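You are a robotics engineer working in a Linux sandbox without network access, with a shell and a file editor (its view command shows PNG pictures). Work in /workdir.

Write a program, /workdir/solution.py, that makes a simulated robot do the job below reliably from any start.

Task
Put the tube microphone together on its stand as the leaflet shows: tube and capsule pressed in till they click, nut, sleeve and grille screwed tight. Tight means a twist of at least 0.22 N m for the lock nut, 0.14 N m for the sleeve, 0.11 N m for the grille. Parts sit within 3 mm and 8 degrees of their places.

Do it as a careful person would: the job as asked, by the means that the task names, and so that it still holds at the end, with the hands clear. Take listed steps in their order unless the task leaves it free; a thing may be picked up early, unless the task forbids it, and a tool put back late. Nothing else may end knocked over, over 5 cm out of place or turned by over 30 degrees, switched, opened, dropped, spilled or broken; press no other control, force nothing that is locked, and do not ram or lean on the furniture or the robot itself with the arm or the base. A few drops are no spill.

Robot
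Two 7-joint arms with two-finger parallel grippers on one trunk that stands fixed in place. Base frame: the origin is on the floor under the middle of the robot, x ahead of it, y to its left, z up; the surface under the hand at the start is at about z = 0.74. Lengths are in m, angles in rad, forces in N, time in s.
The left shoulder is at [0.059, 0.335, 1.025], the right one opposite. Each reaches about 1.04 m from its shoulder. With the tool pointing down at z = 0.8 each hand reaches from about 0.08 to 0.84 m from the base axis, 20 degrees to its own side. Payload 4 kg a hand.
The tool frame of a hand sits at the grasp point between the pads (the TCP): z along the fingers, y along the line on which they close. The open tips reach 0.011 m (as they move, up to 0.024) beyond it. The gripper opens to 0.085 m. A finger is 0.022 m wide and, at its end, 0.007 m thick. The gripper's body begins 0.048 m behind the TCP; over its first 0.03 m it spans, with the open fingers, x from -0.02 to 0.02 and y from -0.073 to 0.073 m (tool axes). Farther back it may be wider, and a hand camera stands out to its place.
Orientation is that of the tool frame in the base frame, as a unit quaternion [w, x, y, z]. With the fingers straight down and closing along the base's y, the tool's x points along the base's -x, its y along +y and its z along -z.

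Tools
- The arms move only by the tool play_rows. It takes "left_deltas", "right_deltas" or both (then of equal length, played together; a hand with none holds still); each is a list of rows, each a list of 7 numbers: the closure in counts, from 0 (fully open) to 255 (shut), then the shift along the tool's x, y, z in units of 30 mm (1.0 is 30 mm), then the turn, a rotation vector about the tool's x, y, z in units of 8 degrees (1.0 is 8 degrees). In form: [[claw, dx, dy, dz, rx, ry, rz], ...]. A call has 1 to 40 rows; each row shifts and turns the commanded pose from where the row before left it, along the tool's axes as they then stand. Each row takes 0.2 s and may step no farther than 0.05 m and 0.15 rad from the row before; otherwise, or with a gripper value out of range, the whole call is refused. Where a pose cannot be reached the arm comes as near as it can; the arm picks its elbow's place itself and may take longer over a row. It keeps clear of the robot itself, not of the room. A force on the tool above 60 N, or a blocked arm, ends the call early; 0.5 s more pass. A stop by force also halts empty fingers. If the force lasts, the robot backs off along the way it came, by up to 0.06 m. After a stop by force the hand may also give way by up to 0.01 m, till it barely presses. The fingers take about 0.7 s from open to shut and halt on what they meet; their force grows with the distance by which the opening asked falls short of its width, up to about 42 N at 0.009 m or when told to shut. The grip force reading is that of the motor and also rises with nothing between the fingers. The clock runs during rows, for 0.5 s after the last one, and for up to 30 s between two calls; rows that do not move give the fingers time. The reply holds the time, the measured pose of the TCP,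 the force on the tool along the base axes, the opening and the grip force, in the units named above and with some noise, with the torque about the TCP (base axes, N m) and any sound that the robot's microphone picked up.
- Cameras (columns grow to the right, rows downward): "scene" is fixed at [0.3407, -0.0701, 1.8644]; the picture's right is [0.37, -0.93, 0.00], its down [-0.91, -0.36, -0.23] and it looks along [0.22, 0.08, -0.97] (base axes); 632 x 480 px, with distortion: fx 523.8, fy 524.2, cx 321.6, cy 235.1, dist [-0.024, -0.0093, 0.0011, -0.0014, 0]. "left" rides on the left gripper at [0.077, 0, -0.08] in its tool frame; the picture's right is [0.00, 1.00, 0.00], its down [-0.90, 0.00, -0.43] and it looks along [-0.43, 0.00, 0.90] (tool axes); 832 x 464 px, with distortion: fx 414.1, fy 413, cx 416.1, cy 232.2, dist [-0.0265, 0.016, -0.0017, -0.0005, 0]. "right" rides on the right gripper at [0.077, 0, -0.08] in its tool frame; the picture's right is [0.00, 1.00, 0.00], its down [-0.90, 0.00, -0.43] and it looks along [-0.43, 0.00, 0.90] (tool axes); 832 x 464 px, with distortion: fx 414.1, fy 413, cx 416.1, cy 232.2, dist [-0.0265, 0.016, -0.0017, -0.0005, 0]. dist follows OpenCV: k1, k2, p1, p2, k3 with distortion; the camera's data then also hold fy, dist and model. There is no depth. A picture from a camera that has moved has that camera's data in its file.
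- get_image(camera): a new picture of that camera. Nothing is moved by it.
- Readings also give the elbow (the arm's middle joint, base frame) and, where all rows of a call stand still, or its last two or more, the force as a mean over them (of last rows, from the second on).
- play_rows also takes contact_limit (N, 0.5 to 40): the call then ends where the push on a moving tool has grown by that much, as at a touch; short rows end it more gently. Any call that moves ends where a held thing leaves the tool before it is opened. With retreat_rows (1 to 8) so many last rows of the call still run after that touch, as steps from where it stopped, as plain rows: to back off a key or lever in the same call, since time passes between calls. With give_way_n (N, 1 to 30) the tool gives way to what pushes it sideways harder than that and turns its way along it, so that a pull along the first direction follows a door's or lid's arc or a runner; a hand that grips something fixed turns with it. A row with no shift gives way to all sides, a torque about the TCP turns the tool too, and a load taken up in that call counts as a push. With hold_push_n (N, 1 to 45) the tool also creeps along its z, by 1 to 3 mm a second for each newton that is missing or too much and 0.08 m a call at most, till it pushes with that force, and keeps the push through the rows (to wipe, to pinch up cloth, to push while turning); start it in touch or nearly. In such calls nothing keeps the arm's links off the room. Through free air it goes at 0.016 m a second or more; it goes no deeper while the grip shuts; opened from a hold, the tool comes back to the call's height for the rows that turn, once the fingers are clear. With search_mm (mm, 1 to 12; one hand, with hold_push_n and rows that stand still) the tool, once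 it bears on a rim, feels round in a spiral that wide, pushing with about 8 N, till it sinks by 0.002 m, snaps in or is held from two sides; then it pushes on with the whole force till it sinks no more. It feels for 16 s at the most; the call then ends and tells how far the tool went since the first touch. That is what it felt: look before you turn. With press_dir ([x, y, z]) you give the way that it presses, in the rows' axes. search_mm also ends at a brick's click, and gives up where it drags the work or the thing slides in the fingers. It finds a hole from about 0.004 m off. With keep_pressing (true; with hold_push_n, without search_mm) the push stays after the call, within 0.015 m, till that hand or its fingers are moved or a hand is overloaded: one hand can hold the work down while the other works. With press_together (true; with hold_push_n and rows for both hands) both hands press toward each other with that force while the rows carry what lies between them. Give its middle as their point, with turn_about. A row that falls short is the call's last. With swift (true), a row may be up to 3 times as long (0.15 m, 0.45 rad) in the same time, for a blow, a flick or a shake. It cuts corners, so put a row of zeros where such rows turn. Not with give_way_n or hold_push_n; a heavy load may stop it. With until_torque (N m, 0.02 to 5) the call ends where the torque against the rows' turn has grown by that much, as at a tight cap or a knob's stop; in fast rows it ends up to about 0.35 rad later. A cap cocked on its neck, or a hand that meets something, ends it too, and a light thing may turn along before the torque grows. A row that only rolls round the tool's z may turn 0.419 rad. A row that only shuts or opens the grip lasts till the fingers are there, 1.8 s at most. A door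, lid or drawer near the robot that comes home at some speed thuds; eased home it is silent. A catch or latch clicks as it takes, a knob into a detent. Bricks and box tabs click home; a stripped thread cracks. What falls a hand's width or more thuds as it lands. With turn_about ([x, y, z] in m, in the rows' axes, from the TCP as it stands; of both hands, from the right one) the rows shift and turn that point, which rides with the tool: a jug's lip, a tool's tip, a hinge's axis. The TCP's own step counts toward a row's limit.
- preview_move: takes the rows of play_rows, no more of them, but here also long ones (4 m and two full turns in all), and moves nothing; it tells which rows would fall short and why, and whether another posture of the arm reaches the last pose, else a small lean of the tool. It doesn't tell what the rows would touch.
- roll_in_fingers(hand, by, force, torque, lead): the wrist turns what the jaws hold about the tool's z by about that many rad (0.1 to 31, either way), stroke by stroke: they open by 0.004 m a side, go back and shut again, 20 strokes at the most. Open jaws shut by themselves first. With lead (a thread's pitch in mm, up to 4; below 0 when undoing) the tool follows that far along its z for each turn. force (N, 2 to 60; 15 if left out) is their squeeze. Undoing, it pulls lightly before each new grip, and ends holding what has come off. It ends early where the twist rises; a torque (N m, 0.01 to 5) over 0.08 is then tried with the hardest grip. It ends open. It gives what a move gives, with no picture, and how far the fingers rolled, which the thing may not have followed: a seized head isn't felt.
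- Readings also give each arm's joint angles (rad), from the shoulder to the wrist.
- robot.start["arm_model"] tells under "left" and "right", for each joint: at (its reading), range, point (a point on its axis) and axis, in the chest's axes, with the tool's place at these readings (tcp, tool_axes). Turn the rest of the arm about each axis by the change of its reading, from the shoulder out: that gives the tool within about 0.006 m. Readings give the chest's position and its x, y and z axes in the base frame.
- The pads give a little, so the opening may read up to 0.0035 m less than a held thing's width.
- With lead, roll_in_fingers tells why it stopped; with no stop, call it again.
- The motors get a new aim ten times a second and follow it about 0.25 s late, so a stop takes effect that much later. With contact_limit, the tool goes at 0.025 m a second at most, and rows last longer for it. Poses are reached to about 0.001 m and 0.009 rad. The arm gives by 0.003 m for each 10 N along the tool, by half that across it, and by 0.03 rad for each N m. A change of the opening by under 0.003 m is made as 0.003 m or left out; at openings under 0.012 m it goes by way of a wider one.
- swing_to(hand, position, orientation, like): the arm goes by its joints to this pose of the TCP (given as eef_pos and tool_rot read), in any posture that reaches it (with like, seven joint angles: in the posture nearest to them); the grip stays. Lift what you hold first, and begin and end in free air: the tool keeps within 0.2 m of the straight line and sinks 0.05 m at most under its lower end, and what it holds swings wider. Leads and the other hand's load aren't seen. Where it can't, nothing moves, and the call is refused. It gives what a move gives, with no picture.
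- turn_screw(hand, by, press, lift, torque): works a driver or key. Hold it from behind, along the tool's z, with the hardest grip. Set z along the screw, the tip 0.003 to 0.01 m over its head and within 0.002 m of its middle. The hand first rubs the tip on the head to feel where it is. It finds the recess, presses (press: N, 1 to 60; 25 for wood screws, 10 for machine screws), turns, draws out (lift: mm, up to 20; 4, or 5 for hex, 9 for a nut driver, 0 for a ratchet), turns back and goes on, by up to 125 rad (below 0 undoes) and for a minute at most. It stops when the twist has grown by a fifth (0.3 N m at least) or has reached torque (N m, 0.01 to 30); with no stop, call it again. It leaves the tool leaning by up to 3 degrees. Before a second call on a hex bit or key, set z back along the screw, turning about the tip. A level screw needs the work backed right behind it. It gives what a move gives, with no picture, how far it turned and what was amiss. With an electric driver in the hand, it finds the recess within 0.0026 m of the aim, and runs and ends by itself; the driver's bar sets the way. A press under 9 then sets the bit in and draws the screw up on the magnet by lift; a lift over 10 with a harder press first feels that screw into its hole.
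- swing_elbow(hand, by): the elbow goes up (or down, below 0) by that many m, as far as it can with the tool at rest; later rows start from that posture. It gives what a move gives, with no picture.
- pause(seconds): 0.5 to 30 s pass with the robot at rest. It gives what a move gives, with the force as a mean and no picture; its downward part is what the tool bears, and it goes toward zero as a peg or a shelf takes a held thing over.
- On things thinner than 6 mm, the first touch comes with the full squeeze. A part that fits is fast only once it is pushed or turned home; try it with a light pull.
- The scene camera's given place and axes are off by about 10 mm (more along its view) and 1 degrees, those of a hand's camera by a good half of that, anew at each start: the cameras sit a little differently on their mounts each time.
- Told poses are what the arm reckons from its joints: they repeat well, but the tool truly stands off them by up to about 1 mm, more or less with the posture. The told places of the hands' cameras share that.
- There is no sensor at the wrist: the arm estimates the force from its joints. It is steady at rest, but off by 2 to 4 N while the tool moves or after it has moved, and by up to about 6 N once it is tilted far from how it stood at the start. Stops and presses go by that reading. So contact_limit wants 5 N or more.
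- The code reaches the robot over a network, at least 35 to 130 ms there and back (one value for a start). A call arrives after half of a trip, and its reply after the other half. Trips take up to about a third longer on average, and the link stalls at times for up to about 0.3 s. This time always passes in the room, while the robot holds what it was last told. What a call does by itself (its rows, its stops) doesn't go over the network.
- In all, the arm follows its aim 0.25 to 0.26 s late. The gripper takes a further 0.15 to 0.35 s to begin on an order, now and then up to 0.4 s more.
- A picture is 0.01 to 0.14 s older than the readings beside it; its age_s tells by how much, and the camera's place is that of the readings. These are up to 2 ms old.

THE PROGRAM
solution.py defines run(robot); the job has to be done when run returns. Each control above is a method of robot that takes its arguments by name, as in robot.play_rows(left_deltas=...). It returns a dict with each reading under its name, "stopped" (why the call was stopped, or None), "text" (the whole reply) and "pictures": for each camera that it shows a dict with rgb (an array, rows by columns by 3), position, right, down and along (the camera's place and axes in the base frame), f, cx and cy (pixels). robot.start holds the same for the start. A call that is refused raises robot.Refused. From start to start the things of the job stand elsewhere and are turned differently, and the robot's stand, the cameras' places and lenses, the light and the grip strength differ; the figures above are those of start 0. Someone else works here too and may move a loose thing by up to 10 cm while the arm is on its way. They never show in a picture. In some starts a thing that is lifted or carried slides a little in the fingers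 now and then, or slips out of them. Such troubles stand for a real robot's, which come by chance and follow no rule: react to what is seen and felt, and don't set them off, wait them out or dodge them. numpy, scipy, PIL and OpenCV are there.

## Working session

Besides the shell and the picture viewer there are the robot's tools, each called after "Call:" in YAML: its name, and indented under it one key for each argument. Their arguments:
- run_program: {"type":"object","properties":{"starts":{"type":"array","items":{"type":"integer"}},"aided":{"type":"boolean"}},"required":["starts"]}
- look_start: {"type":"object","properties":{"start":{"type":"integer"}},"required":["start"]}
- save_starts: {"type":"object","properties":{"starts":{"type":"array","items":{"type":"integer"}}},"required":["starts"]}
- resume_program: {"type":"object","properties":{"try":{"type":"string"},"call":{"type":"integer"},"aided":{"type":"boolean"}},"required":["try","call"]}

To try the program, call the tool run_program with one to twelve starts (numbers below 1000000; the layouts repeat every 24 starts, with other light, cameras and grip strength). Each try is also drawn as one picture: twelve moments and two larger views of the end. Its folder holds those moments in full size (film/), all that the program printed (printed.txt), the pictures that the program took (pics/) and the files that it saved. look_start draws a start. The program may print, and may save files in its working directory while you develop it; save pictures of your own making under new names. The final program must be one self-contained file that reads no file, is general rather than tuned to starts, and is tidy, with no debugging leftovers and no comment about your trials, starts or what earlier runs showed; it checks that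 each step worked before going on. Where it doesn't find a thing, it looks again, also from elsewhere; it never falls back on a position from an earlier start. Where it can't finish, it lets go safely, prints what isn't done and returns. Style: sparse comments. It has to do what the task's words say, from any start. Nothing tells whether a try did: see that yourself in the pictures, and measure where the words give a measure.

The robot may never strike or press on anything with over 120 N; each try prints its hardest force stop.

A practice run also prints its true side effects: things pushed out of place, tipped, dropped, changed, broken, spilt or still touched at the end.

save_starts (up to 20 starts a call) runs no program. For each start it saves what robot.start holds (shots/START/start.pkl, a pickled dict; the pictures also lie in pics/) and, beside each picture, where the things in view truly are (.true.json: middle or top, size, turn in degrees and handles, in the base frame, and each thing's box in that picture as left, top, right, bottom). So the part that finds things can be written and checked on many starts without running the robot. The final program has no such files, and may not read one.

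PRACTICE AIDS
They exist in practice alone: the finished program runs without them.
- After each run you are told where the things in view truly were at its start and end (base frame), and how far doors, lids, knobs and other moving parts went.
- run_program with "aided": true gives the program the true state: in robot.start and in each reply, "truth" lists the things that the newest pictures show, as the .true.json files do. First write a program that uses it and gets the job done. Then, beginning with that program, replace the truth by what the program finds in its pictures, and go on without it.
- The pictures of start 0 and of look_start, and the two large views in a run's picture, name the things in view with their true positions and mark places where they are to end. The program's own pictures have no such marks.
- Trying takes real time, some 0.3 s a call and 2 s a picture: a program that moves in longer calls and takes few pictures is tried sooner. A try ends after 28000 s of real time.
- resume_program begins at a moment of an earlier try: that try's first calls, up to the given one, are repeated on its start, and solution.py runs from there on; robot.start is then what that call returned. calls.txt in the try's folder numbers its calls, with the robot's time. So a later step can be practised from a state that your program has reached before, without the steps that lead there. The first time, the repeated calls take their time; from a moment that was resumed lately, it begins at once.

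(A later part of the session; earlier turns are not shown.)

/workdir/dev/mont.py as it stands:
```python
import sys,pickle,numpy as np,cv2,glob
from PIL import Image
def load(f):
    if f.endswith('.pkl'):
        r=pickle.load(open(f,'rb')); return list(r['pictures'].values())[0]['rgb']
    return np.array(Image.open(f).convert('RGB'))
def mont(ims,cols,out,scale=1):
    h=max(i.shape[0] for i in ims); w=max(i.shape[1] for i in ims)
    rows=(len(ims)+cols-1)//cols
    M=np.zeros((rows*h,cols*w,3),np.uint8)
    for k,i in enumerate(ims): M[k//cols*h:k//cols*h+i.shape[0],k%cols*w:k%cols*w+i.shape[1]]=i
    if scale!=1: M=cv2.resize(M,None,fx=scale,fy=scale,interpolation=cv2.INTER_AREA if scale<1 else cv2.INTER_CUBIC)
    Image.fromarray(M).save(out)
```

```bash
cd /workdir && grep -E "^  (==|RECOVER|stroke|seated|lowered|plan|tube way)" runs/023_start0/log.txt | cut -c1-150 | awk '/stroke/{n++; if(n%3) next} {print}' | head -150; ls runs/023_start0/*.pkl
```

```text
  == ring real 133s
  plan ring 0.8 left (-10, 0) direct open 52 0s
  plan ring 0.3 left (-10, 0) direct open 52 0s
  RECOVER the fingers did not shut on it
  == ring real 146s
  plan ring 1.0 left (10, 0) direct open 52 0s
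  plan ring 0.3 left (10, 0) direct open 52 0s
  lowered ring -1.7
  seated ring [0.5 0.5 0.4] z=[0.001 0.001 1.   ] hx=0.0 sup 0.53 col 0.94 1 False
  == mount real 176s
  plan mount 0.5 left (10, 0) direct open 77 0s
  plan mount -0.0 left (10, 0) direct open 77 0s
  lowered mount 0.9
  seated mount [-0.1 -0.5  0.9] z=[ 0.002 -0.005  1.   ] hx=0.2 sup 0.29 col 0.95 1 False
  == nut real 220s
  plan nut 0.9 left (10, 0) direct open 52 1s
  plan nut 0.4 left (10, 0) direct open 52 0s
  lowered nut 7.4
  seated nut [0.1 0.2 8.2] z=[-0.001  0.     1.   ] hx=-0.0 sup 0.38 col 0.95 1 False
  stroke 0 [28.73  4.  ] -> 4.89 0.04
  stroke 0 [14.07  4.  ] -> 4.89 0.03
  stroke 0 [0.4 4. ] -> 0.39 0.23
  stroke 0 [3.08 4.  ] -> 3.07 0.23
  seated nut [-0.2 -0.3  0.9] z=[-0.001 -0.     1.   ] hx=-0.0 sup 0.26 col 0.63 1 False
  == body real 555s
  plan body 1.6 left (35, 0) direct open 70 1s
  plan body 0.8 left (35, 0) direct open 70 1s
  lowered body 0.9
  seated body [0.2 0.4 3.3] z=[-0.001  0.003  1.   ] hx=0.0 sup 0.39 col 0.67 1 False
  seated body [0.1 0.9 0.5] z=[-0.001  0.004  1.   ] hx=0.0 sup 0.55 col 0.98 2 False
  seated body [0.1 1.  0.5] z=[-0.002  0.002  1.   ] hx=-0.0 sup 0.55 col 0.98 2 True
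  == tube real 599s
  tube way kept
  plan tube 3.0 right (75, 0) direct open 29 1s
  plan tube 1.9 right (75, 0) direct open 29 0s
  lowered tube -0.9
  seated tube [ 0.2 -0.3 -0.8] z=[-0.     0.001  1.   ] hx=-0.0 sup 0.76 col 0.88 1 False
  == sleeve real 668s
  plan sleeve 0.5 right (75, 0) direct open 70 0s
  plan sleeve -0.1 right (75, 0) direct open 70 0s
  lowered sleeve 4.2
  seated sleeve [-0.  -0.3  3.8] z=[0.    0.002 1.   ] hx=0.1 sup 0.62 col 0.89 1 False
  stroke 16 [19.65 19.  ] -> 1.92 0.11
  stroke 16 [13.89 19.  ] -> 1.91 -0.05
  stroke 16 [ 8.13 19.  ] -> 1.93 -0.04
  stroke 16 [ 2.37 19.  ] -> 1.92 0.16
  stroke 16 [ 1.8 19. ] -> 1.79 0.1
  stroke 16 [ 7.42 22.  ] -> 1.92 0.06
  stroke 16 [13.18 22.  ] -> 1.92 0.11
  stroke 16 [18.94 22.  ] -> 1.92 0.07
  RECOVER it does not get tight
  == sleeve real 1154s
  seated sleeve [-0.2  0.2  0.1] z=[-0.002  0.     1.   ] hx=-0.0 sup 0.59 col 0.88 2 False
  seated sleeve [-0.3  0.2  0.1] z=[-0.002  0.     1.   ] hx=-0.0 sup 0.60 col 0.88 2 True
  stroke 16 [15.81 19.  ] -> 1.92 -0.01
  stroke 16 [10.07 19.  ] -> 1.92 0.23
  seated sleeve [-0.5  0.6 -0.1] z=[ 0.005 -0.007  1.   ] hx=-0.0 sup 0.45 col 0.93 1 False
  == capsule real 1321s
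  plan capsule 1.3 left (75, 0) direct open 38 0s
  plan capsule 0.7 left (75, 0) direct open 38 0s
  lowered capsule -0.6
  seated capsule [ 0.2 -0.1 -1.2] z=[-0.001 -0.001  1.   ] hx=-0.0 sup 0.40 col 0.94 1 False
  == grille real 1363s
  plan grille 0.5 left (75, 0) direct open 70 0s
  plan grille -0.0 left (75, 0) direct open 70 0s
  lowered grille 3.1
  seated grille [ 0.3 -0.1  3.1] z=[-0.     0.001  1.   ] hx=0.1 sup 0.47 col 0.81 1 False
  stroke 25 [17.38 17.  ] -> 2.27 -0.03
  stroke 25 [10.57 17.  ] -> 2.27 0.01
  stroke 25 [ 3.77 17.  ] -> 2.27 -0.08
  stroke 25 [ 1.8 17. ] -> 1.79 -0.14
  stroke 25 [ 7.79 20.  ] -> 0.48 -0.06
  stroke 25 [12.78 20.  ] -> 0.41 0.05
  stroke 25 [ 0.4 20. ] -> 0.4 0.08
  RECOVER it does not get tight
  == grille real 1835s
  seated grille [-0.3  0.1 -0.2] z=[-0.001 -0.004  1.   ] hx=0.0 sup 0.53 col 0.89 2 False
  seated grille [-0.3  0.2 -0.2] z=[-0.002 -0.008  1.   ] hx=-0.0 sup 0.54 col 0.87 2 True
  stroke 25 [17.38 17.  ] -> 2.27 0.04
  stroke 25 [10.57 17.  ] -> 2.27 0.06
  stroke 25 [ 3.76 17.  ] -> 2.26 0.11
  stroke 25 [ 1.79 17.  ] -> 1.79 0.12
  stroke 25 [ 8.11 20.  ] -> 2.27 0.04
  stroke 25 [14.91 20.  ] -> 2.27 0.06
  RECOVER it does not get tight
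  == grille real 2302s
  seated grille [ 0.2 -0.1  0.2] z=[ 0.    -0.002  1.   ] hx=-0.0 sup 0.54 col 0.87 2 False
  seated grille [ 0.2 -0.1  0.2] z=[-0.002 -0.003  1.   ] hx=0.1 sup 0.53 col 0.87 2 True
  stroke 25 [19.65 17.  ] -> 1.92 0.08
  stroke 25 [13.89 17.  ] -> 1.92 0.0
  stroke 25 [ 8.13 17.  ] -> 1.92 0.02
  stroke 25 [ 2.37 17.  ] -> 1.92 0.01
  stroke 25 [ 1.89 17.  ] -> 1.88 0.07
  stroke 25 [ 7.59 20.  ] -> 1.92 0.06
  stroke 25 [12.02 20.  ] -> 1.91 0.14
  stroke 25 [17.77 20.  ] -> 1.92 0.02
  RECOVER it does not get tight
  == grille real 2812s
  seated grille [ 0.5 -0.3  0.9] z=[ 0.001 -0.002  1.   ] hx=-0.1 sup 0.53 col 0.92 2 False
  seated grille [ 0.6 -0.3  0.8] z=[-0.003 -0.004  1.   ] hx=-0.1 sup 0.52 col 0.91 2 True
  stroke 25 [17.73 17.  ] -> 1.92 -0.02
  stroke 25 [13.5 17. ] -> 1.91 -0.08
  stroke 25 [ 9.28 17.  ] -> 1.92 -0.09
  stroke 25 [ 3.53 17.  ] -> 1.91 0.13
  stroke 25 [ 0.4 17. ] -> 0.4 0.09
  stroke 25 [ 6.03 20.  ] -> 1.92 0.05
  stroke 25 [10.26 20.  ] -> 1.92 -0.08
  stroke 25 [16. 20.] -> 1.92 -0.05
  stroke 25 [20.22 20.  ] -> 1.92 0.01
  RECOVER it does not get tight
  == grille real 3370s
  seated grille [ 0.7 -0.4  1.2] z=[ 0.001 -0.001  1.   ] hx=-0.1 sup 0.56 col 0.93 2 False
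  seated grille [ 0.8 -0.4  1.2] z=[-0.    -0.002  1.   ] hx=-0.3 sup 0.56 col 0.94 2 True
  seated grille [-0.1  0.2  6.8] z=[-0.     0.001  1.   ] hx=-0.0 sup 0.06 col 0.90 NO 1 False
  seated grille [-0.2  0.1  1. ] z=[ 0.    -0.003  1.   ] hx=0.0 sup 0.50 col 0.89 2 False
  seated grille [-0.2  0.1  1.1] z=[ 0.    -0.006  1.   ] hx=0.1 sup 0.51 col 0.88 2 True
  == filter real 3434s
  plan filter 0.9 left (75, 0) direct open 36 1s
  plan filter 0.1 left (75, 0) direct open 36 0s
  lowered filter 15.8
  seated filter [-0.2  0.2  4.7] z=[-0.007 -0.003  1.   ] hx=-0.1 sup 0.35 col 0.91 1 False
  seated filter [-0.9 -0.2  3.9] z=[-0.003 -0.005  1.   ] hx=0.4 sup 0.29 col 0.94 2 False
  seated filter [-0.8 -0.   4.2] z=[-0.007 -0.009  1.   ] hx=0.6 sup 0.42 col 0.95 2 True
  RECOVER it is not on its seat
  == filter real 3498s
  plan filter 0.9 left (75, 0) direct open 36 1s
  plan filter -0.3 left (75, 0) direct open 36 0s
  lowered filter 15.8
  seated filter [0.1 0.  4.9] z=[-0.001  0.002  1.   ] hx=1.2 sup 0.34 col 0.90 1 False
  seated filter [ 0.4 -0.5  4.5] z=[0.    0.003 1.   ] hx=0.3 sup 0.26 col 0.95 2 False
  seated filter [ 1.2 -0.5  4. ] z=[-0.005  0.006  1.   ] hx=0.5 sup 0.25 col 0.95 2 True
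  RECOVER it is not on its seat
  == filter real 3553s
  plan filter 0.9 left (75, 0) direct open 36 1s
  plan filter -0.3 left (75, 0) direct open 36 0s
  lowered filter 15.1
  seated filter [ 0.  -0.   5.7] z=[-0.001 -0.     1.   ] hx=-0.4 sup 0.30 col 0.90 1 False
  seated filter [ 0.8 -0.7  5. ] z=[-0.004  0.003  1.   ] hx=0.3 sup 0.27 col 0.94 2 False
  seated filter [ 1.5 -0.3  4.9] z=[-0.009  0.001  1.   ] hx=0.2 sup 0.29 col 0.94 2 True
  RECOVER it is not on its seat
  == filter real 3608s
  plan filter 0.9 left (75, 0) direct open 36 1s
  plan filter -0.3 left (75, 0) direct open 36 0s
  RECOVER the hand cannot bring it to its seat
  == filter real 3863s
  RECOVER the hand cannot bring it to its seat
  == filter real 3866s
  RECOVER the hand cannot bring it to its seat
  == filter real 3868s
  RECOVER the hand cannot bring it to its seat
runs/023_start0/state_033_ring.pkl
runs/023_start0/state_044_ring.pkl
runs/023_start0/state_064_mount.pkl
runs/023_start0/state_086_nut.pkl
runs/023_start0/state_1020_filter.pkl
runs/023_start0/state_1051_filter.pkl
runs/023_start0/state_1081_filter.pkl
runs/023_start0/state_1141_filter.pkl
runs/023_start0/state_1143_filter.pkl
runs/023_start0/state_1145_filter.pkl
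runs/023_start0/state_1147_filter.pkl
runs/023_start0/state_1149_filter.pkl
runs/023_start0/state_179_body.pkl
runs/023_start0/state_208_tube.pkl
runs/023_start0/state_240_sleeve.pkl
runs/023_start0/state_374_sleeve.pkl
runs/023_start0/state_421_capsule.pkl
runs/023_start0/state_445_grille.pkl
runs/023_start0/state_568_grille.pkl
runs/023_start0/state_671_grille.pkl
runs/023_start0/state_803_grille.pkl
runs/023_start0/state_950_grille.pkl
runs/023_start0/state_982_filter.pkl
```

```bash
cd /workdir && grep -B3 -E "^  stroke .*True" runs/022_start18/log.txt | grep -E "until_torque|^  stroke|claw [0-9]+ sum \[0. 0. 0. 0. 0. 0.\]" | sed -E 's/press_dir=\[[^]]*\]//; s/pos=\[[^]]*\]//; s/sum \[[^]]*\]//' | cut -c1-230 | head -70
```

```text
#167 play_rows 38 rows claw 135  hold_push_n=5.8  until_torque=0.16 t=352.6  F=[-1.1, -1.3, 0.7] T=[0.27, -0.1, 0.11] w=0.028 g=42.5 | ['stopped in row 11 (left hand): the torque grew by the amount asked; the commanded pose is now
#168 play_rows 1 rows claw 135  t=353.7  F=[-0.9, -1.3, 0.8] T=[0.24, -0.09, 0.13] w=0.0404 g=0.1
  stroke 0 [39.27  0.15  5.8   0.16] -> 0.61 True
#181 play_rows 38 rows claw 135  hold_push_n=5.8  until_torque=0.16 t=419.0  F=[0.7, -1.1, -0.8] T=[0.17, 0.21, 0.0] w=0.0276 g=42.2 | ['stopped in row 9 (left hand): the torque grew by the amount asked; the commanded pose is now 
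#182 play_rows 1 rows claw 135  t=420.1  F=[0.5, -1.2, -1.0] T=[0.12, 0.14, 0.03] w=0.04 g=0.0
  stroke 0 [19.63  0.15  5.8   0.16] -> 0.26 True
#197 play_rows 38 rows claw 135  hold_push_n=5.8  until_torque=0.16 t=498.8  F=[0.0, -1.5, -0.1] T=[0.21, -0.03, 0.11] w=0.0276 g=41.1 | ['stopped in row 14 (left hand): the torque grew by the amount asked; the commanded pose is n
#198 play_rows 1 rows claw 135  t=499.9  F=[-0.5, -1.6, -0.8] T=[0.22, -0.03, 0.08] w=0.04 g=0.0
  stroke 0 [16.33  0.15  5.8   0.16] -> 0.9 True
#225 play_rows 38 rows claw 135  hold_push_n=5.8  until_torque=0.16 t=593.3  F=[0.9, -0.3, -0.3] T=[0.16, 0.2, 0.08] w=0.0276 g=43.3 | ['stopped in row 9 (left hand): the torque grew by the amount asked; the commanded pose is now 
#226 play_rows 1 rows claw 135  t=594.5  F=[0.6, -0.9, -0.2] T=[0.17, 0.2, 0.09] w=0.0396 g=0.1
  stroke 0 [39.27  0.15  5.8   0.16] -> 0.22 True
#241 play_rows 38 rows claw 135  hold_push_n=5.8  until_torque=0.16 t=675.6  F=[0.0, 0.7, -0.3] T=[0.11, -0.14, 0.07] w=0.0276 g=42.7 | ['stopped in row 23 (left hand): the torque grew by the amount asked; the commanded pose is no
#242 play_rows 1 rows claw 135  t=676.8  F=[-0.5, 0.3, -0.4] T=[0.06, -0.1, -0.02] w=0.0404 g=0.0
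  stroke 0 [16.33  0.15  5.8   0.16] -> 2.34 True
#245 play_rows 38 rows claw 135  hold_push_n=12  until_torque=0.29 t=682.9  F=[0.2, -1.2, -0.9] T=[0.14, 0.13, -0.06] w=0.0276 g=42.9 | ['stopped in row 8 (left hand): the torque grew by the amount asked; the commanded pose is now
#246 play_rows 1 rows claw 135  t=684.0  F=[-0.4, -1.6, -1.1] T=[0.19, -0.03, 0.05] w=0.0408 g=0.1
  stroke 0 [ 3.14  0.05 12.    0.29] -> 0.01 True
#248 play_rows 38 rows claw 135  hold_push_n=12  until_torque=0.29 t=687.9  F=[-1.3, -1.7, -1.2] T=[0.21, -0.05, -0.02] w=0.0276 g=42.8 | ['stopped in row 8 (left hand): the torque grew by the amount asked; the commanded pose is n
#249 play_rows 1 rows claw 135  t=689.2  F=[-2.0, -1.8, -1.3] T=[0.24, -0.25, 0.03] w=0.0404 g=0.0
  stroke 0 [ 3.14  0.05 12.    0.29] -> -0.0 True
#461 play_rows 35 rows claw 81  hold_push_n=13.0  until_torque=0.16 t=1209.7  F=[0.2, -0.9, -0.7] T=[0.14, 0.23, -0.05] w=0.0456 g=43.3 | ['stopped in row 8 (left hand): the torque grew by the amount asked; the commanded pose is n
#462 play_rows 1 rows claw 81  t=1210.9  F=[0.6, -1.0, -1.5] T=[0.2, 0.11, -0.04] w=0.058 g=0.1
  stroke 0 [15.62  0.3  13.    0.16] -> 0.39 True
#479 play_rows 35 rows claw 81  hold_push_n=13.0  until_torque=0.16 t=1294.5  F=[-0.3, -1.4, -2.6] T=[0.25, -0.02, 0.06] w=0.0452 g=43.3 | ['stopped in row 13 (left hand): the torque grew by the amount asked; the commanded pose is
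#480 play_rows 1 rows claw 81  t=1295.7  F=[0.1, -1.1, -3.0] T=[0.25, -0.05, 0.06] w=0.0584 g=0.1
  stroke 0 [10.21  0.3  13.    0.16] -> 1.79 True
#490 play_rows 38 rows claw 81  hold_push_n=24  until_torque=0.19 t=1349.7  F=[-1.1, -1.2, 0.0] T=[0.23, -0.02, 0.0] w=0.0456 g=42.9 | ['stopped in row 29 (left hand): the torque grew by the amount asked; the commanded pose is now
#491 play_rows 1 rows claw 81  t=1350.8  F=[-1.3, -1.3, -2.0] T=[0.12, -0.18, 0.0] w=0.0576 g=0.1
  stroke 0 [ 3.14  0.05 24.    0.19] -> 1.09 True
#498 play_rows 38 rows claw 81  hold_push_n=24  until_torque=0.19 t=1360.6  F=[-0.7, 0.0, 1.1] T=[0.11, 0.09, 0.0] w=0.0452 g=42.8 | ['stopped in row 12 (left hand): the torque grew by the amount asked; the commanded pose is now t
#499 play_rows 1 rows claw 81  t=1361.8  F=[0.4, -0.7, -0.6] T=[0.18, 0.03, 0.0] w=0.058 g=0.1
  stroke 0 [ 3.14  0.05 24.    0.19] -> 0.18 True
#593 play_rows 35 rows claw 81  hold_push_n=11.799999999999999  until_torque=0.16 t=1554.5  F=[-0.4, -0.9, -0.4] T=[0.19, -0.11, 0.16] w=0.0452 g=42.6 | ['stopped in row 21 (left hand): the torque grew by the amount asked; the com
#594 play_rows 1 rows claw 81  t=1555.7  F=[-0.4, -1.2, -1.0] T=[0.17, -0.15, 0.16] w=0.058 g=0.2
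  stroke 0 [15.62  0.3  11.8   0.16] -> 4.4 True
#601 play_rows 38 rows claw 81  hold_push_n=18  until_torque=0.16 t=1591.5  F=[-0.1, -1.3, -0.5] T=[0.15, -0.14, 0.13] w=0.0456 g=42.5 | ['stopped in row 22 (left hand): the torque grew by the amount asked; the commanded pose is n
#602 play_rows 1 rows claw 81  t=1592.6  F=[0.0, -1.5, -0.7] T=[0.16, -0.21, 0.13] w=0.0584 g=0.1
  stroke 0 [ 3.14  0.05 18.    0.16] -> 0.72 True
#609 play_rows 35 rows claw 81  hold_push_n=11.799999999999999  until_torque=0.16 t=1625.8  F=[-0.6, -1.8, -0.7] T=[0.31, -0.15, 0.14] w=0.0456 g=42.1 | ['stopped in row 10 (left hand): the torque grew by the amount asked; the com
#610 play_rows 1 rows claw 81  t=1627.0  F=[-0.7, -2.6, -1.3] T=[0.26, -0.22, 0.13] w=0.0584 g=0.0
  stroke 0 [10.21  0.3  11.8   0.16] -> 0.97 True
#617 play_rows 38 rows claw 81  hold_push_n=22  until_torque=0.16 t=1660.4  F=[-1.6, -1.5, 0.9] T=[0.02, -0.15, 0.12] w=0.0452 g=42.6 | ['stopped in row 9 (left hand): the torque grew by the amount asked; the commanded pose is now
#618 play_rows 1 rows claw 81  t=1661.6  F=[-0.7, -1.3, 0.0] T=[0.03, -0.16, 0.14] w=0.058 g=0.0
  stroke 0 [ 3.14  0.05 22.    0.16] -> 0.04 True
#620 play_rows 38 rows claw 81  hold_push_n=22  until_torque=0.16 t=1665.9  F=[-0.8, -1.0, -0.4] T=[0.21, -0.04, 0.04] w=0.0448 g=43.4 | ['stopped in row 9 (left hand): the torque grew by the amount asked; the commanded pose is no
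#621 play_rows 1 rows claw 81  t=1667.1  F=[-0.8, -1.3, -1.2] T=[0.2, -0.28, 0.08] w=0.058 g=0.1
  stroke 0 [ 3.14  0.05 22.    0.16] -> 0.1 True
```

```bash
cd /workdir && awk '/== nut/,/== body/' runs/023_start0/log.txt | grep -E "until_torque|^  stroke" | sed -E 's/press_dir=\[[^]]*\]//; s/pos=\[[^]]*\]//; s/sum \[[^]]*\]//' | cut -c1-200 | head -50; ls runs/023_start0 | grep -v -E "^ov_|state_"
```

```text
#117 play_rows 24 rows claw 207  hold_push_n=4  until_torque=0.6 t=296.6  F=[-0.2, 0.2, 4.3] T=[-0.07, 0.35, 0.0] w=0.0276 g=41.5
  stroke 0 [38.5  4. ] -> 4.89 0.04
#122 play_rows 24 rows claw 207  hold_push_n=4  until_torque=0.6 t=316.1  F=[-1.9, -0.7, 3.6] T=[-0.22, 0.21, 0.01] w=0.0276 g=41.3
  stroke 0 [33.61  4.  ] -> 4.88 0.05
#128 play_rows 24 rows claw 207  hold_push_n=4  until_torque=0.6 t=336.6  F=[-1.1, -1.2, 3.4] T=[-0.09, 0.34, 0.18] w=0.0276 g=41.8
  stroke 0 [28.73  4.  ] -> 4.89 0.04
#132 play_rows 24 rows claw 207  hold_push_n=4  until_torque=0.6 t=355.8  F=[-1.1, -1.6, 3.5] T=[0.05, 0.25, -0.02] w=0.0281 g=41.3
  stroke 0 [23.84  4.  ] -> 4.88 0.02
#137 play_rows 24 rows claw 207  hold_push_n=4  until_torque=0.6 t=375.5  F=[1.9, -0.3, 4.0] T=[-0.05, 0.57, 0.05] w=0.0273 g=41.8
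  stroke 0 [18.96  4.  ] -> 4.89 0.02
#141 play_rows 24 rows claw 207  hold_push_n=4  until_torque=0.6 t=394.4  F=[-1.4, -1.1, 4.3] T=[-0.23, 0.16, -0.12] w=0.0276 g=41.6
  stroke 0 [14.07  4.  ] -> 4.89 0.03
#146 play_rows 24 rows claw 207  hold_push_n=4  until_torque=0.6 t=413.9  F=[-0.3, 0.7, 3.8] T=[-0.2, 0.43, -0.05] w=0.0276 g=41.7
  stroke 0 [9.18 4.  ] -> 4.89 -0.01
#150 play_rows 23 rows claw 207  hold_push_n=4  until_torque=0.6 t=433.1  F=[-1.7, -0.1, 2.6] T=[-0.22, 0.01, 0.14] w=0.0276 g=42.2
  stroke 0 [4.29 4.  ] -> 4.29 0.26
#155 play_rows 13 rows claw 207  hold_push_n=4  until_torque=0.6 t=446.1  F=[-1.1, -1.9, 4.8] T=[-0.21, 0.46, 0.09] w=0.0281 g=42.2
  stroke 0 [0.4 4. ] -> 0.39 0.23
#159 play_rows 17 rows claw 207  hold_push_n=4  until_torque=0.6 t=453.0  F=[1.3, -0.2, 0.2] T=[-0.16, 0.29, -0.38] w=0.0276 g=42.2 | ['stopped in row 7 (right hand): the torque grew by the amount ask
  stroke 0 [1.89 4.  ] -> 0.14 -0.26
#162 play_rows 18 rows claw 207  hold_push_n=4  until_torque=0.6 t=460.6  F=[1.1, 0.2, 0.1] T=[0.16, 0.22, -0.34] w=0.0276 g=41.5 | ['stopped in row 10 (right hand): the torque grew by the amount aske
  stroke 0 [2.19 4.  ] -> 0.89 -0.33
#166 play_rows 20 rows claw 207  hold_push_n=4  until_torque=0.6 t=476.1  F=[-2.9, -1.9, 5.3] T=[0.07, 0.33, -0.03] w=0.0281 g=41.4
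  stroke 0 [3.08 4.  ] -> 3.07 0.23
#170 play_rows 24 rows claw 207  hold_push_n=7  until_torque=0.6 t=501.8  F=[-0.9, -2.4, 6.2] T=[0.01, 0.39, 0.09] w=0.0276 g=42.0
  stroke 0 [6.15 7.  ] -> 4.88 0.31
#174 play_rows 13 rows claw 207  hold_push_n=7  until_torque=0.6 t=514.8  F=[-2.8, -4.0, 7.3] T=[-0.21, 0.29, 0.18] w=0.0281 g=41.4
  stroke 0 [0.4 7. ] -> 0.39 0.38
calls.txt
film
film.png
log.txt
pics
printed.txt
solution.py
```

```bash
cd /workdir && awk '/== filter/{n++} n==1' runs/023_start0/log.txt | sed -E 's/press_dir=\[[^]]*\]//' | cut -c1-260 | tail -32; echo; awk '/== filter/{n++} n==1' runs/022_start18/log.txt | sed -E 's/press_dir=\[[^]]*\]//' | cut -c1-260 | tail -22
```

```text
#998 get_image left
  base moved [ 0.3  0.3 -0.3] -0.31 sup [0.19 0.24]  
#999 swing_to left t=2843.9 pos=[0.6999, 0.1052, 0.915] F=[-2.1, 3.7, -0.3] T=[0.12, -0.11, 0.51] w=0.0125 g=41.7
#1000 get_image left
  base moved [-0.2  0.1  0. ] -0.44 sup [0.19 0.16]  
#1001 play_rows 3 rows claw 255 sum [-0.9  -0.01  0.24 -0.05  0.    0.01] contact_limit=10 t=2846.3 pos=[0.6994, 0.1054, 0.8868] F=[-0.3, 4.4, 0.2] T=[0.14, -0.11, 0.28] w=0.0125 g=41.8
#1002 play_rows 1 rows claw 255 sum [ 0.01 -0.01 -0.01  0.    0.    0.  ] contact_limit=10 t=2847.1 pos=[0.7005, 0.1059, 0.8882] F=[-0.7, 4.2, -1.1] T=[0.03, -0.04, 0.3] w=0.0125 g=42.1
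#1003 play_rows 1 rows claw 255 sum [-0.01  0.    0.01  0.    0.    0.  ] contact_limit=10 t=2847.8 pos=[0.7004, 0.1059, 0.8868] F=[-1.0, 3.9, -0.7] T=[-0.04, -0.01, 0.33] w=0.0125 g=42.2
#1004 get_image left
  base moved [-0.4  0.6  0.4] -0.71 sup [0.22 0.32]  
#1005 play_rows 1 rows claw 255 sum [-0.28 -0.01  0.06 -0.09  0.    0.02] contact_limit=10 t=2849.6 pos=[0.7006, 0.1058, 0.8789] F=[-0.7, 4.3, -0.2] T=[0.1, -0.05, 0.23] w=0.0125 g=42.3
#1006 play_rows 21 rows claw 255 sum [-1.    0.    0.27  0.    0.    0.  ] contact_limit=6 t=2852.2 pos=[0.7003, 0.1056, 0.8696] F=[-1.0, 3.4, 1.6] T=[0.14, -0.11, 0.42] w=0.0125 g=41.9 | ["stopped in row 10 (left hand): the force on the tool changed by as muc
  lowered filter 15.8
#1007 play_rows 16 rows claw 255 sum [-0.48  0.    0.13  0.    0.    0.  ] contact_limit=18 t=2856.0 pos=[0.7005, 0.1063, 0.8593] F=[-1.5, 2.9, 6.5] T=[0.04, -0.06, 0.36] w=0.0125 g=41.7
#1008 play_rows 1 rows claw 177 sum [0. 0. 0. 0. 0. 0.] t=2857.8 pos=[0.7004, 0.1065, 0.859] F=[-1.4, 3.9, 0.4] T=[0.23, -0.09, 0.39] w=0.026 g=0.0
#1009 play_rows 3 rows claw 177 sum [-0.01  0.   -1.67 -0.01  0.02 -0.01] contact_limit=10 t=2860.4 pos=[0.703, 0.1555, 0.8674] F=[-2.2, 2.9, 0.6] T=[0.2, -0.24, 0.52] w=0.026 g=0.0
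#1010 get_image left
  seated filter [-0.2  0.2  4.7] z=[-0.007 -0.003  1.   ] hx=-0.1 sup 0.35 col 0.91 1 False
#1011 swing_to left t=2861.8 pos=[0.6998, 0.1857, 0.9043] F=[-2.6, 1.4, -0.3] T=[0.07, -0.24, 0.46] w=0.026 g=0.1
#1012 get_image left
#1013 swing_to left t=2864.5 pos=[0.5834, 0.152, 0.9056] F=[-0.3, 3.3, 0.9] T=[-0.08, 0.0, 0.31] w=0.026 g=0.1
#1014 swing_to left t=2867.1 pos=[0.5372, 0.1256, 0.9067] F=[0.4, 2.2, -0.6] T=[-0.18, -0.04, 0.15] w=0.0265 g=0.1
#1015 swing_to left t=2871.8 pos=[0.6063, 0.0794, 0.8922] F=[-0.3, 3.2, 0.0] T=[-0.34, -0.2, -0.28] w=0.026 g=0.0
#1016 swing_to left t=2873.0 pos=[0.5972, 0.0725, 0.9081] F=[0.7, 3.0, -1.0] T=[-0.24, -0.22, -0.34] w=0.026 g=0.0
#1017 swing_to left t=2874.1 pos=[0.6146, 0.064, 0.9087] F=[-1.7, 3.8, -0.2] T=[-0.24, -0.37, -0.56] w=0.026 g=0.1
#1018 get_image left
  base moved [ 0.4 -0.9  0.4] -0.3 sup [0.2  0.25]  
  seated filter [-0.9 -0.2  3.9] z=[-0.003 -0.005  1.   ] hx=0.4 sup 0.29 col 0.94 2 False
  seated filter [-0.8 -0.   4.2] z=[-0.007 -0.009  1.   ] hx=0.6 sup 0.42 col 0.95 2 True
  RECOVER it is not on its seat
#1019 play_rows 3 rows claw 177 sum [ 0.02  0.02 -1.69  0.03 -0.03 -0.01] contact_limit=15 t=2878.5 pos=[0.5697, 0.0505, 0.9276] F=[-0.5, 2.8, -0.5] T=[-0.25, -0.23, -0.27] w=0.026 g=0.0
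#1020 pause seconds=0.5 t=2879.5

  held filter slid [ 0.2  0.  -1.6] turned [0.1 0.3 0. ] sup [0.25 0.25]
  base moved [0.  0.2 0.1] 0.03 sup [0.32 0.33]  
#671 play_rows 3 rows claw 255 sum [ 0.91 -0.01  0.2  -0.02 -0.04 -0.  ] contact_limit=10 t=1769.0 pos=[0.5596, 0.161, 0.8933] F=[-0.3, 2.0, 1.0] T=[0.24, -0.09, 0.3] w=0.0124 g=43.2
#672 get_image left
  held filter slid [-1.2  0.1  3.4] turned [-0.6 -4.1 -0. ] sup [0.22 0.26]
  base moved [0.  0.1 0.1] 0.33 sup [0.23 0.19]  
#673 play_rows 1 rows claw 255 sum [ 0.25  0.    0.16  0.04  0.51 -0.01] contact_limit=10 t=1770.5 pos=[0.5589, 0.1577, 0.8854] F=[1.1, 2.8, 0.4] T=[0.04, -0.02, 0.09] w=0.0124 g=42.5
#674 play_rows 21 rows claw 255 sum [ 1.   -0.    0.26  0.    0.    0.  ] contact_limit=6 t=1772.3 pos=[0.5594, 0.1573, 0.8821] F=[0.0, 2.9, 1.7] T=[0.11, -0.08, 0.23] w=0.0124 g=42.9 | ["stopped in row 6 (left hand): the force on the tool changed by as much a
  lowered filter 22.3
#675 get_image left
  held filter slid [-0.1  0.   0.6] turned [ 0.1 -0.2  0. ] sup [0.28 0.32]
#676 play_rows 19 rows claw 255 sum [ 0.91 -0.02  0.24  0.01 -0.01 -0.03] contact_limit=9 t=1774.1 pos=[0.5592, 0.1575, 0.8821] F=[0.2, 2.6, 1.0] T=[-0.01, -0.03, 0.2] w=0.0124 g=43.0 | ["stopped in row 5 (left hand): the force on the tool changed by as much a
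  lowered filter 22.2
#677 play_rows 3 rows claw 255 sum [0. 0. 0. 0. 0. 0.] hold_push_n=9  search_mm=4 t=1782.9 pos=[0.5593, 0.163, 0.8673] F=[-0.1, 2.4, 2.5] T=[0.3, -0.13, 0.21] w=0.0124 g=42.3 | ['the left tool went since the first touch: [-0.0001, 0.0054, -0.0148]', 'stopped i
#678 play_rows 1 rows claw 177 sum [0. 0. 0. 0. 0. 0.] t=1784.0 pos=[0.5593, 0.163, 0.8673] F=[-0.5, 2.6, 2.2] T=[0.32, -0.15, 0.22] w=0.0264 g=0.2
#679 play_rows 3 rows claw 177 sum [ 0.    0.   -1.67  0.    0.    0.  ] contact_limit=10 t=1786.6 pos=[0.5695, 0.2105, 0.8792] F=[-0.3, 1.9, 0.7] T=[0.1, -0.07, 0.2] w=0.0264 g=0.1
#680 get_image left
  seated filter [ 0.6 -0.2  7.3] z=[ 0.001 -0.003  1.   ] hx=0.3 sup 0.14 col 0.90 1 False
  RECOVER None
#681 play_rows 1 rows claw 176 sum [0. 0. 0. 0. 0. 0.] t=1787.6 pos=[0.5695, 0.2102, 0.8795] F=[-0.3, 1.8, 0.5] T=[0.08, -0.07, 0.19] w=0.0264 g=0.1
#682 play_rows 3 rows claw 176 sum [-0.01  0.   -1.66  0.   -0.    0.  ] contact_limit=15 t=1790.1 pos=[0.5802, 0.2583, 0.8921] F=[-1.1, 1.5, 0.1] T=[0.09, -0.08, 0.22] w=0.0264 g=0.1
#683 swing_to left t=1794.1 pos=[0.2684, 0.5196, 1.1008] F=[0.2, -1.4, -1.9] T=[0.2, 0.0, 0.0] w=0.0264 g=0.0
```

```bash
cd /workdir && awk '/== filter/{n++} n>=4' runs/023_start0/log.txt | sed -E 's/press_dir=\[[^]]*\]//' | cut -c1-220 | head -90
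```

```text
  == filter real 3608s
  plan filter 0.9 left (75, 0) direct open 36 1s
#1082 play_rows 1 rows claw 147 sum [0. 0. 0. 0. 0. 0.] t=2998.1 pos=[0.644, 0.1358, 0.9968] F=[0.6, 2.6, -1.6] T=[-0.26, -0.14, -0.06] w=0.0364 g=0.0
#1083 swing_to left t=3003.3 pos=[0.8141, 0.2149, 0.9212] F=[-1.0, 4.5, 0.3] T=[-0.15, -0.26, -0.33] w=0.0364 g=0.1
#1084 swing_to left t=3005.5 pos=[0.6712, 0.1774, 0.8785] F=[-1.4, 3.1, 0.6] T=[0.2, -0.06, 0.23] w=0.0364 g=0.0
#1085 get_image left
  hunt filter False sup 0.00 col 0.00 NO
  spot filter [700.9  92.3 762.5] z=[-0.005 -0.001  1.   ] hx=-103.3 moved [0.  1.4 0.7] 0.8 sup 0.36 col 0.90 [0.36]
  plan filter -0.3 left (75, 0) direct open 36 0s
#1086 play_rows 2 rows claw 147 sum [ 0.03  0.02  1.3  -0.   -0.04  0.09] contact_limit=10 t=3010.4 pos=[0.6829, 0.1415, 0.87] F=[-1.9, 3.8, 0.2] T=[0.15, -0.15, 0.17] w=0.0364 g=0.2
#1087 get_image left
  spot filter [701.1  92.4 762.8] z=[-0.007 -0.003  1.   ] hx=-103.2 moved [0.1 0.1 0.2] 0.2 sup 0.31 col 0.90 [0.31]
#1088 play_rows 5 rows claw 147 sum [ 0.01  0.    1.34  0.01 -0.01  0.01] contact_limit=8 t=3012.8 pos=[0.6956, 0.1043, 0.8597] F=[-2.7, 4.4, -0.3] T=[0.0, -0.12, 0.27] w=0.0364 g=0.1
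#1089 play_rows 1 rows claw 255 sum [0. 0. 0. 0. 0. 0.] t=3014.2 pos=[0.6958, 0.1046, 0.8602] F=[-3.2, 4.3, 0.3] T=[-0.05, -0.11, 0.35] w=0.0125 g=41.8
#1090 play_rows 7 rows claw 255 sum [ 1.61 -0.   -0.43 -0.    0.   -0.  ] contact_limit=30 t=3016.8 pos=[0.6956, 0.1047, 0.9104] F=[-2.8, 3.0, -2.3] T=[-0.11, -0.28, 0.33] w=0.0125 g=42.3
#1091 swing_to left t=3018.5 pos=[0.7567, 0.2075, 0.9366] F=[-2.3, 2.6, -1.5] T=[0.01, -0.18, 0.35] w=0.0125 g=41.7
#1092 get_image left
  base moved [3.1 5.8 0.1] -0.05 sup [0.13 0.16]  
#1093 swing_to left t=3020.6 pos=[0.7002, 0.11, 0.9168] F=[-1.5, 4.5, -0.6] T=[-0.09, -0.16, 0.11] w=0.0125 g=42.2
#1094 get_image left
  base moved [0. 0. 0.] 0.0 sup [0.11 0.05]  GONE
#1095 play_rows 3 rows claw 255 sum [ 1.31  0.01 -0.33  0.02  0.02  0.02] contact_limit=10 t=3023.3 pos=[0.6998, 0.1105, 0.9565] F=[-0.8, 3.1, -1.8] T=[-0.13, -0.17, 0.16] w=0.0125 g=42.0
#1096 swing_to left t=3024.9 pos=[0.6882, 0.1162, 0.9631] F=[-0.4, 3.7, 0.1] T=[0.07, -0.06, 0.1] w=0.0125 g=41.9
#1097 swing_to left t=3027.3 pos=[0.6582, 0.1305, 0.9787] F=[-0.7, 2.0, -0.3] T=[-0.1, -0.13, 0.26] w=0.0125 g=41.3
#1098 get_image left
REFUSED swing_to {'hand': 'left', 'position': [0.885, 0.102, 1.199], 'orientation': [0.143, 0.765, 0.277, 0.564]} it found no way there; nothing moved
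#1099 swing_to left t=3031.2 pos=[0.8837, 0.05, 1.1687] F=[-1.0, 2.5, -0.3] T=[0.05, -0.3, -0.21] w=0.0125 g=41.8
REFUSED swing_to {'hand': 'left', 'position': [0.885, 0.102, 1.199], 'orientation': [0.143, 0.765, 0.277, 0.564]} it found no way there; nothing moved
#1100 swing_to left t=3033.3 pos=[0.9108, 0.0787, 1.2161] F=[-1.7, 2.7, -1.3] T=[-0.06, -0.3, -0.35] w=0.0125 g=41.3
#1101 swing_to left t=3035.2 pos=[0.8843, 0.1015, 1.1985] F=[0.2, 3.4, 0.6] T=[-0.35, -0.08, -0.4] w=0.0125 g=42.1
#1102 swing_to left t=3039.3 pos=[0.6339, 0.0433, 1.07] F=[1.5, 2.3, -0.2] T=[-0.35, 0.11, 0.08] w=0.0125 g=41.7
#1103 swing_to left t=3040.5 pos=[0.6327, 0.0384, 0.9908] F=[0.3, 1.4, -0.2] T=[-0.23, -0.16, 0.07] w=0.0125 g=41.5
#1104 get_image left
  hunt base [685.3  33.5 740. ] z=[0. 0. 1.] hx=-93.6 sup 0.62 col 0.99
#1105 swing_to left t=3071.6 pos=[0.6267, 0.0496, 0.9885] F=[0.7, 1.1, -0.5] T=[-0.23, 0.04, 0.02] w=0.0125 g=41.7
#1106 swing_to left t=3073.6 pos=[0.6121, 0.0893, 0.9763] F=[-0.9, 2.0, -0.7] T=[-0.24, -0.2, -0.04] w=0.0125 g=41.8
#1107 swing_to left t=3075.8 pos=[0.6178, 0.1275, 0.9639] F=[-0.5, 2.1, -0.3] T=[-0.21, -0.2, -0.05] w=0.0125 g=41.7
#1108 swing_to left t=3081.9 pos=[0.7241, 0.2178, 0.937] F=[0.1, 2.8, 0.3] T=[0.07, -0.04, -0.08] w=0.0125 g=41.9
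#1109 get_image left
  base moved [4.7 5.6 0. ] -0.0 sup [0.12 0.15]  
#1110 swing_to left t=3083.7 pos=[0.6872, 0.1115, 0.9162] F=[0.0, 4.1, -0.2] T=[0.03, -0.07, -0.15] w=0.0125 g=41.8
#1111 get_image left
  base moved [0. 0. 0.] 0.0 sup [0.1  0.02]  GONE
#1112 play_rows 2 rows claw 255 sum [ 1.28  0.01 -0.34  0.    0.02  0.01] contact_limit=10 t=3086.4 pos=[0.6869, 0.112, 0.9559] F=[-1.5, 3.0, -1.9] T=[-0.24, -0.32, 0.16] w=0.0125 g=41.7
#1113 swing_to left t=3088.2 pos=[0.6785, 0.1179, 0.9625] F=[-1.2, 2.0, -1.0] T=[0.09, -0.23, 0.14] w=0.0125 g=41.7
#1114 swing_to left t=3091.0 pos=[0.657, 0.1309, 0.9787] F=[-1.3, 1.9, -1.3] T=[-0.09, -0.35, 0.28] w=0.0125 g=41.7
#1115 get_image left
REFUSED swing_to {'hand': 'left', 'position': [0.884, 0.101, 1.199], 'orientation': [0.145, 0.765, 0.276, 0.563]} it found no way there; nothing moved
#1116 swing_to left t=3095.0 pos=[0.8827, 0.0496, 1.1672] F=[-2.1, 3.4, -1.1] T=[-0.11, -0.4, -0.16] w=0.0125 g=42.1
REFUSED swing_to {'hand': 'left', 'position': [0.884, 0.101, 1.199], 'orientation': [0.145, 0.765, 0.276, 0.563]} it found no way there; nothing moved
#1117 swing_to left t=3097.1 pos=[0.9102, 0.0769, 1.2157] F=[-1.6, 1.2, -1.3] T=[-0.08, -0.32, -0.13] w=0.0125 g=41.8
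#1118 swing_to left t=3099.1 pos=[0.8842, 0.1007, 1.1982] F=[-0.3, 1.3, -0.6] T=[-0.05, -0.17, -0.19] w=0.0125 g=41.7
#1119 swing_to left t=3103.2 pos=[0.6327, 0.0435, 1.0702] F=[1.5, 1.4, -0.8] T=[-0.2, 0.02, 0.05] w=0.0125 g=41.6
#1120 swing_to left t=3104.3 pos=[0.6318, 0.0382, 0.9904] F=[-0.3, 2.0, -0.1] T=[-0.26, -0.22, 0.03] w=0.0125 g=42.3
#1121 get_image left
  hunt base [683.   33.8 740. ] z=[-0. -0.  1.] hx=-84.3 sup 0.63 col 0.99
#1122 swing_to left t=3135.4 pos=[0.6355, 0.0498, 1.0374] F=[0.8, 1.0, -1.5] T=[-0.09, -0.18, -0.06] w=0.0125 g=41.9
#1123 swing_to left t=3137.4 pos=[0.6486, 0.0902, 1.0249] F=[0.8, 1.9, 0.0] T=[-0.28, 0.08, -0.14] w=0.0125 g=41.6
#1124 swing_to left t=3139.9 pos=[0.6609, 0.1299, 1.0138] F=[1.2, 2.0, -0.3] T=[-0.2, 0.08, -0.15] w=0.0125 g=42.0
#1125 swing_to left t=3145.2 pos=[0.6912, 0.2223, 0.9368] F=[-1.2, 1.8, -0.7] T=[0.09, -0.09, 0.1] w=0.0125 g=41.7
#1126 get_image left
  base moved [-0.9 -1.7  0. ] -0.07 sup [0.17 0.2 ]  
#1127 swing_to left t=3147.3 pos=[0.6681, 0.1031, 0.9164] F=[-1.4, 3.9, -1.1] T=[-0.03, -0.15, -0.09] w=0.0125 g=42.1
#1128 get_image left
  base moved [0. 0. 0.] 0.0 sup [0.16 0.07]  GONE
#1129 play_rows 2 rows claw 255 sum [ 1.29  0.   -0.33 -0.01  0.    0.04] contact_limit=10 t=3150.1 pos=[0.668, 0.1029, 0.9562] F=[-1.3, 2.4, -1.5] T=[-0.02, -0.2, -0.04] w=0.0125 g=42.0
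#1130 swing_to left t=3151.2 pos=[0.6665, 0.1056, 0.9578] F=[-0.9, 2.8, -0.8] T=[0.07, -0.21, -0.01] w=0.0125 g=41.8
#1131 swing_to left t=3152.8 pos=[0.6633, 0.1101, 0.9622] F=[-2.2, 2.8, -1.0] T=[0.0, -0.25, 0.15] w=0.0125 g=41.5
#1132 swing_to left t=3156.2 pos=[0.6494, 0.1236, 0.9786] F=[0.0, 1.8, -0.9] T=[-0.1, -0.16, 0.11] w=0.0125 g=41.5
#1133 get_image left
REFUSED swing_to {'hand': 'left', 'position': [0.877, 0.093, 1.197], 'orientation': [0.145, 0.77, 0.267, 0.561]} it found no way there; nothing moved
#1134 swing_to left t=3160.1 pos=[0.8695, 0.0438, 1.1578] F=[-1.0, 2.4, 0.5] T=[0.05, -0.11, -0.35] w=0.0125 g=41.5
REFUSED swing_to {'hand': 'left', 'position': [0.877, 0.093, 1.197], 'orientation': [0.145, 0.77, 0.267, 0.561]} it found no way there; nothing moved
#1135 swing_to left t=3162.3 pos=[0.9007, 0.069, 1.2108] F=[-0.5, 2.9, -0.8] T=[-0.14, -0.15, -0.57] w=0.0125 g=41.6
#1136 swing_to left t=3164.2 pos=[0.8772, 0.0929, 1.1962] F=[-0.1, 1.5, -0.5] T=[-0.16, -0.22, -0.26] w=0.0125 g=41.4
#1137 swing_to left t=3168.3 pos=[0.6249, 0.0362, 1.0691] F=[0.7, 1.1, -0.3] T=[-0.08, -0.08, 0.02] w=0.0125 g=41.4
#1138 swing_to left t=3169.4 pos=[0.624, 0.0313, 0.9912] F=[0.6, 1.4, 1.0] T=[-0.24, 0.07, 0.15] w=0.0125 g=41.1
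#1139 get_image left
  hunt base [694.8  13.2 740. ] z=[ 0. -0.  1.] hx=144.0 sup 0.68 col 0.93
  RECOVER the hand cannot bring it to its seat
#1140 play_rows 2 rows claw 255 sum [ 0.31  0.22 -0.94  0.02  0.03  0.01] contact_limit=15 t=3195.6 pos=[0.6241, 0.0311, 1.0211] F=[0.1, 1.6, -0.2] T=[-0.26, -0.1, -0.01] w=0.0125 g=41.3
#1141 pause seconds=0.5 t=3196.7
  == filter real 3863s
  RECOVER the hand cannot bring it to its seat
#1142 play_rows 2 rows claw 255 sum [ 0.29  0.22 -0.93  0.   -0.02  0.01] contact_limit=15 t=3198.5 pos=[0.6241, 0.0312, 1.0508] F=[-0.4, 2.4, -1.2] T=[-0.23, -0.25, 0.0] w=0.0125 g=41.7
#1143 pause seconds=0.5 t=3199.7
  == filter real 3866s
  RECOVER the hand cannot bring it to its seat
#1144 play_rows 2 rows claw 255 sum [ 0.3   0.22 -0.92  0.    0.   -0.02] contact_limit=15 t=3201.5 pos=[0.624, 0.0314, 1.0814] F=[0.2, 1.2, -1.5] T=[-0.13, -0.07, 0.05] w=0.0125 g=42.1
#1145 pause seconds=0.5 t=3202.6
```

```bash
cd /workdir && cat dev/common.py && ls runs/023_start0/pics | sed -n '1,6p;$p' && ls runs/023_start0/pics | wc -l && grep -n "get_image" runs/023_start0/calls.txt | tail -12 && cat dev/t16.py | head -40
```

```text
import glob,pickle,sys,os,time,json
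for _f in sorted(glob.glob('/workdir/src/*.py')): exec(compile(open(_f).read(),_f,'exec'))
sys.path.insert(0,'/workdir/dev')
from mont import mont
np.set_printoptions(suppress=True,linewidth=200,precision=4)
def oldviews(d,h):
    x=np.load(d+'/he.npy'); out=[]
    for f in sorted(glob.glob(f'{d}/snap*{h}.pkl')):
        l,r=pickle.load(open(f,'rb')); v=View(r['pictures'][h],nudge(x)); v.reading=l; v.raw=r['pictures'][h]['rgb']; out.append(v)
    return out
def draw(v,items,crop=None,zoom=3,size=None,others=Solids()):
    im=(255*(np.clip(v.rgb,0,255)/255.)**0.6).astype(np.uint8)
    U=[v.outline(s,p,others)[1] for s,p in items]
    allu=np.vstack(U+[np.zeros((0,2))])
    if crop is None: 
        if len(allu)==0: allu=np.array([[0,0],v.size])
        c=(allu.min(0)+allu.max(0))/2; r=(allu.max(0)-allu.min(0)).max()/2*1.1+8; crop=(c[0]-r,c[1]-r,2*r,2*r)
    if size: zoom=size/crop[2]
    A=np.array([[zoom,0,-crop[0]*zoom],[0,zoom,-crop[1]*zoom]],float)
    im=cv2.warpAffine(im,A,(int(round(crop[2]*zoom)),int(round(crop[3]*zoom))),flags=cv2.INTER_CUBIC)
    for k,u in enumerate(U):
        for a in u: cv2.circle(im,tuple(int(t) for t in np.round((a-crop[:2])*zoom*16)),12,[(0,255,0),(255,0,255),(0,255,255),(255,255,0)][k%4],-1,cv2.LINE_AA,4)
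    return im
def P(x,y,z,yaw=0): return frame((x,y,z),turn(Z*yaw*DEG))
def lying(name,x,y,yaw,r,mid): return P(x,y,TABLE+r*MM,yaw)@spin(Y,90*DEG)@frame((0,0,-mid*MM))
from PIL import Image
def rundir(r): return glob.glob(f'/workdir/runs/{r}*')[0]
def runview(r,n,mount=np.eye(4),cam=None):
    f=glob.glob(f'{rundir(r)}/pics/{n:03d}_{cam or "*"}.png')[0]; d=json.load(open(f[:-3]+'json')); d['rgb']=np.array(Image.open(f).convert('RGB'))
    v=View(d,mount); v.tool=v.told@inv(CAMERA); v.raw=d['rgb']; return v
def state(r,tag): return pickle.load(open(glob.glob(f'{rundir(r)}/state_*{tag}.pkl')[-1],'rb'))
def show(p): return f'{(p[:3,3]/MM).round(2)} z={p[:3,2].round(3)} hx={heading(p[:3,0])/DEG:.1f}'
def runview(r,n,mount=np.eye(4),cam=None):
    d=rundir(r); calls=[int(l.split()[0][1:]) for l in open(d+'/log.txt') if l.startswith('#') and 'get_image' in l]
    F=sorted(f for f in glob.glob(d+'/pics/*.png') if not os.path.basename(f).startswith('000_')); F.sort(key=lambda f:int(os.path.basename(f).split('_')[0]))
    f=F[len(F)-len(calls)+calls.index(n)]; d=json.load(open(f[:-3]+'json')); d['rgb']=np.array(Image.open(f).convert('RGB'))
    v=View(d,mount); v.tool=v.told@inv(CAMERA); v.raw=d['rgb']; return v
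000_left.json
000_left.png
000_right.json
000_right.png
000_scene.json
000_scene.png
874_left.png
266
1092:1092 3018.6 s get_image
1094:1094 3020.7 s get_image
1098:1098 3027.3 s get_image
1104:1104 3040.6 s get_image
1109:1109 3081.9 s get_image
1111:1111 3083.8 s get_image
1115:1115 3091.1 s get_image
1121:1121 3104.4 s get_image
1126:1126 3145.3 s get_image
1128:1128 3147.4 s get_image
1133:1133 3156.3 s get_image
1139:1139 3169.5 s get_image
from t13 import *
class B:
    def screens(s): return Solids()
class J: bench=B()
class H: pass
for n,name,key,w in CASES:
    try: v=runview('022_start18',n,mount)
    except ValueError: continue
    v.blockers=fingers(v,w); out=[]
    for fake in (0,3,5):
        h=H(); h.cargo=name; g=nominal(name,key); h.down=unit(np.array([0.26*np.sign(key[0]),0,1])); h.gripped=shifted(g,-h.down*fake*MM)
        r=Scout.fit_held(J(),h,v,False); out.append(((r[:3,3]-g[:3,3])/MM).round(1))
    print(n,name,*out)
```

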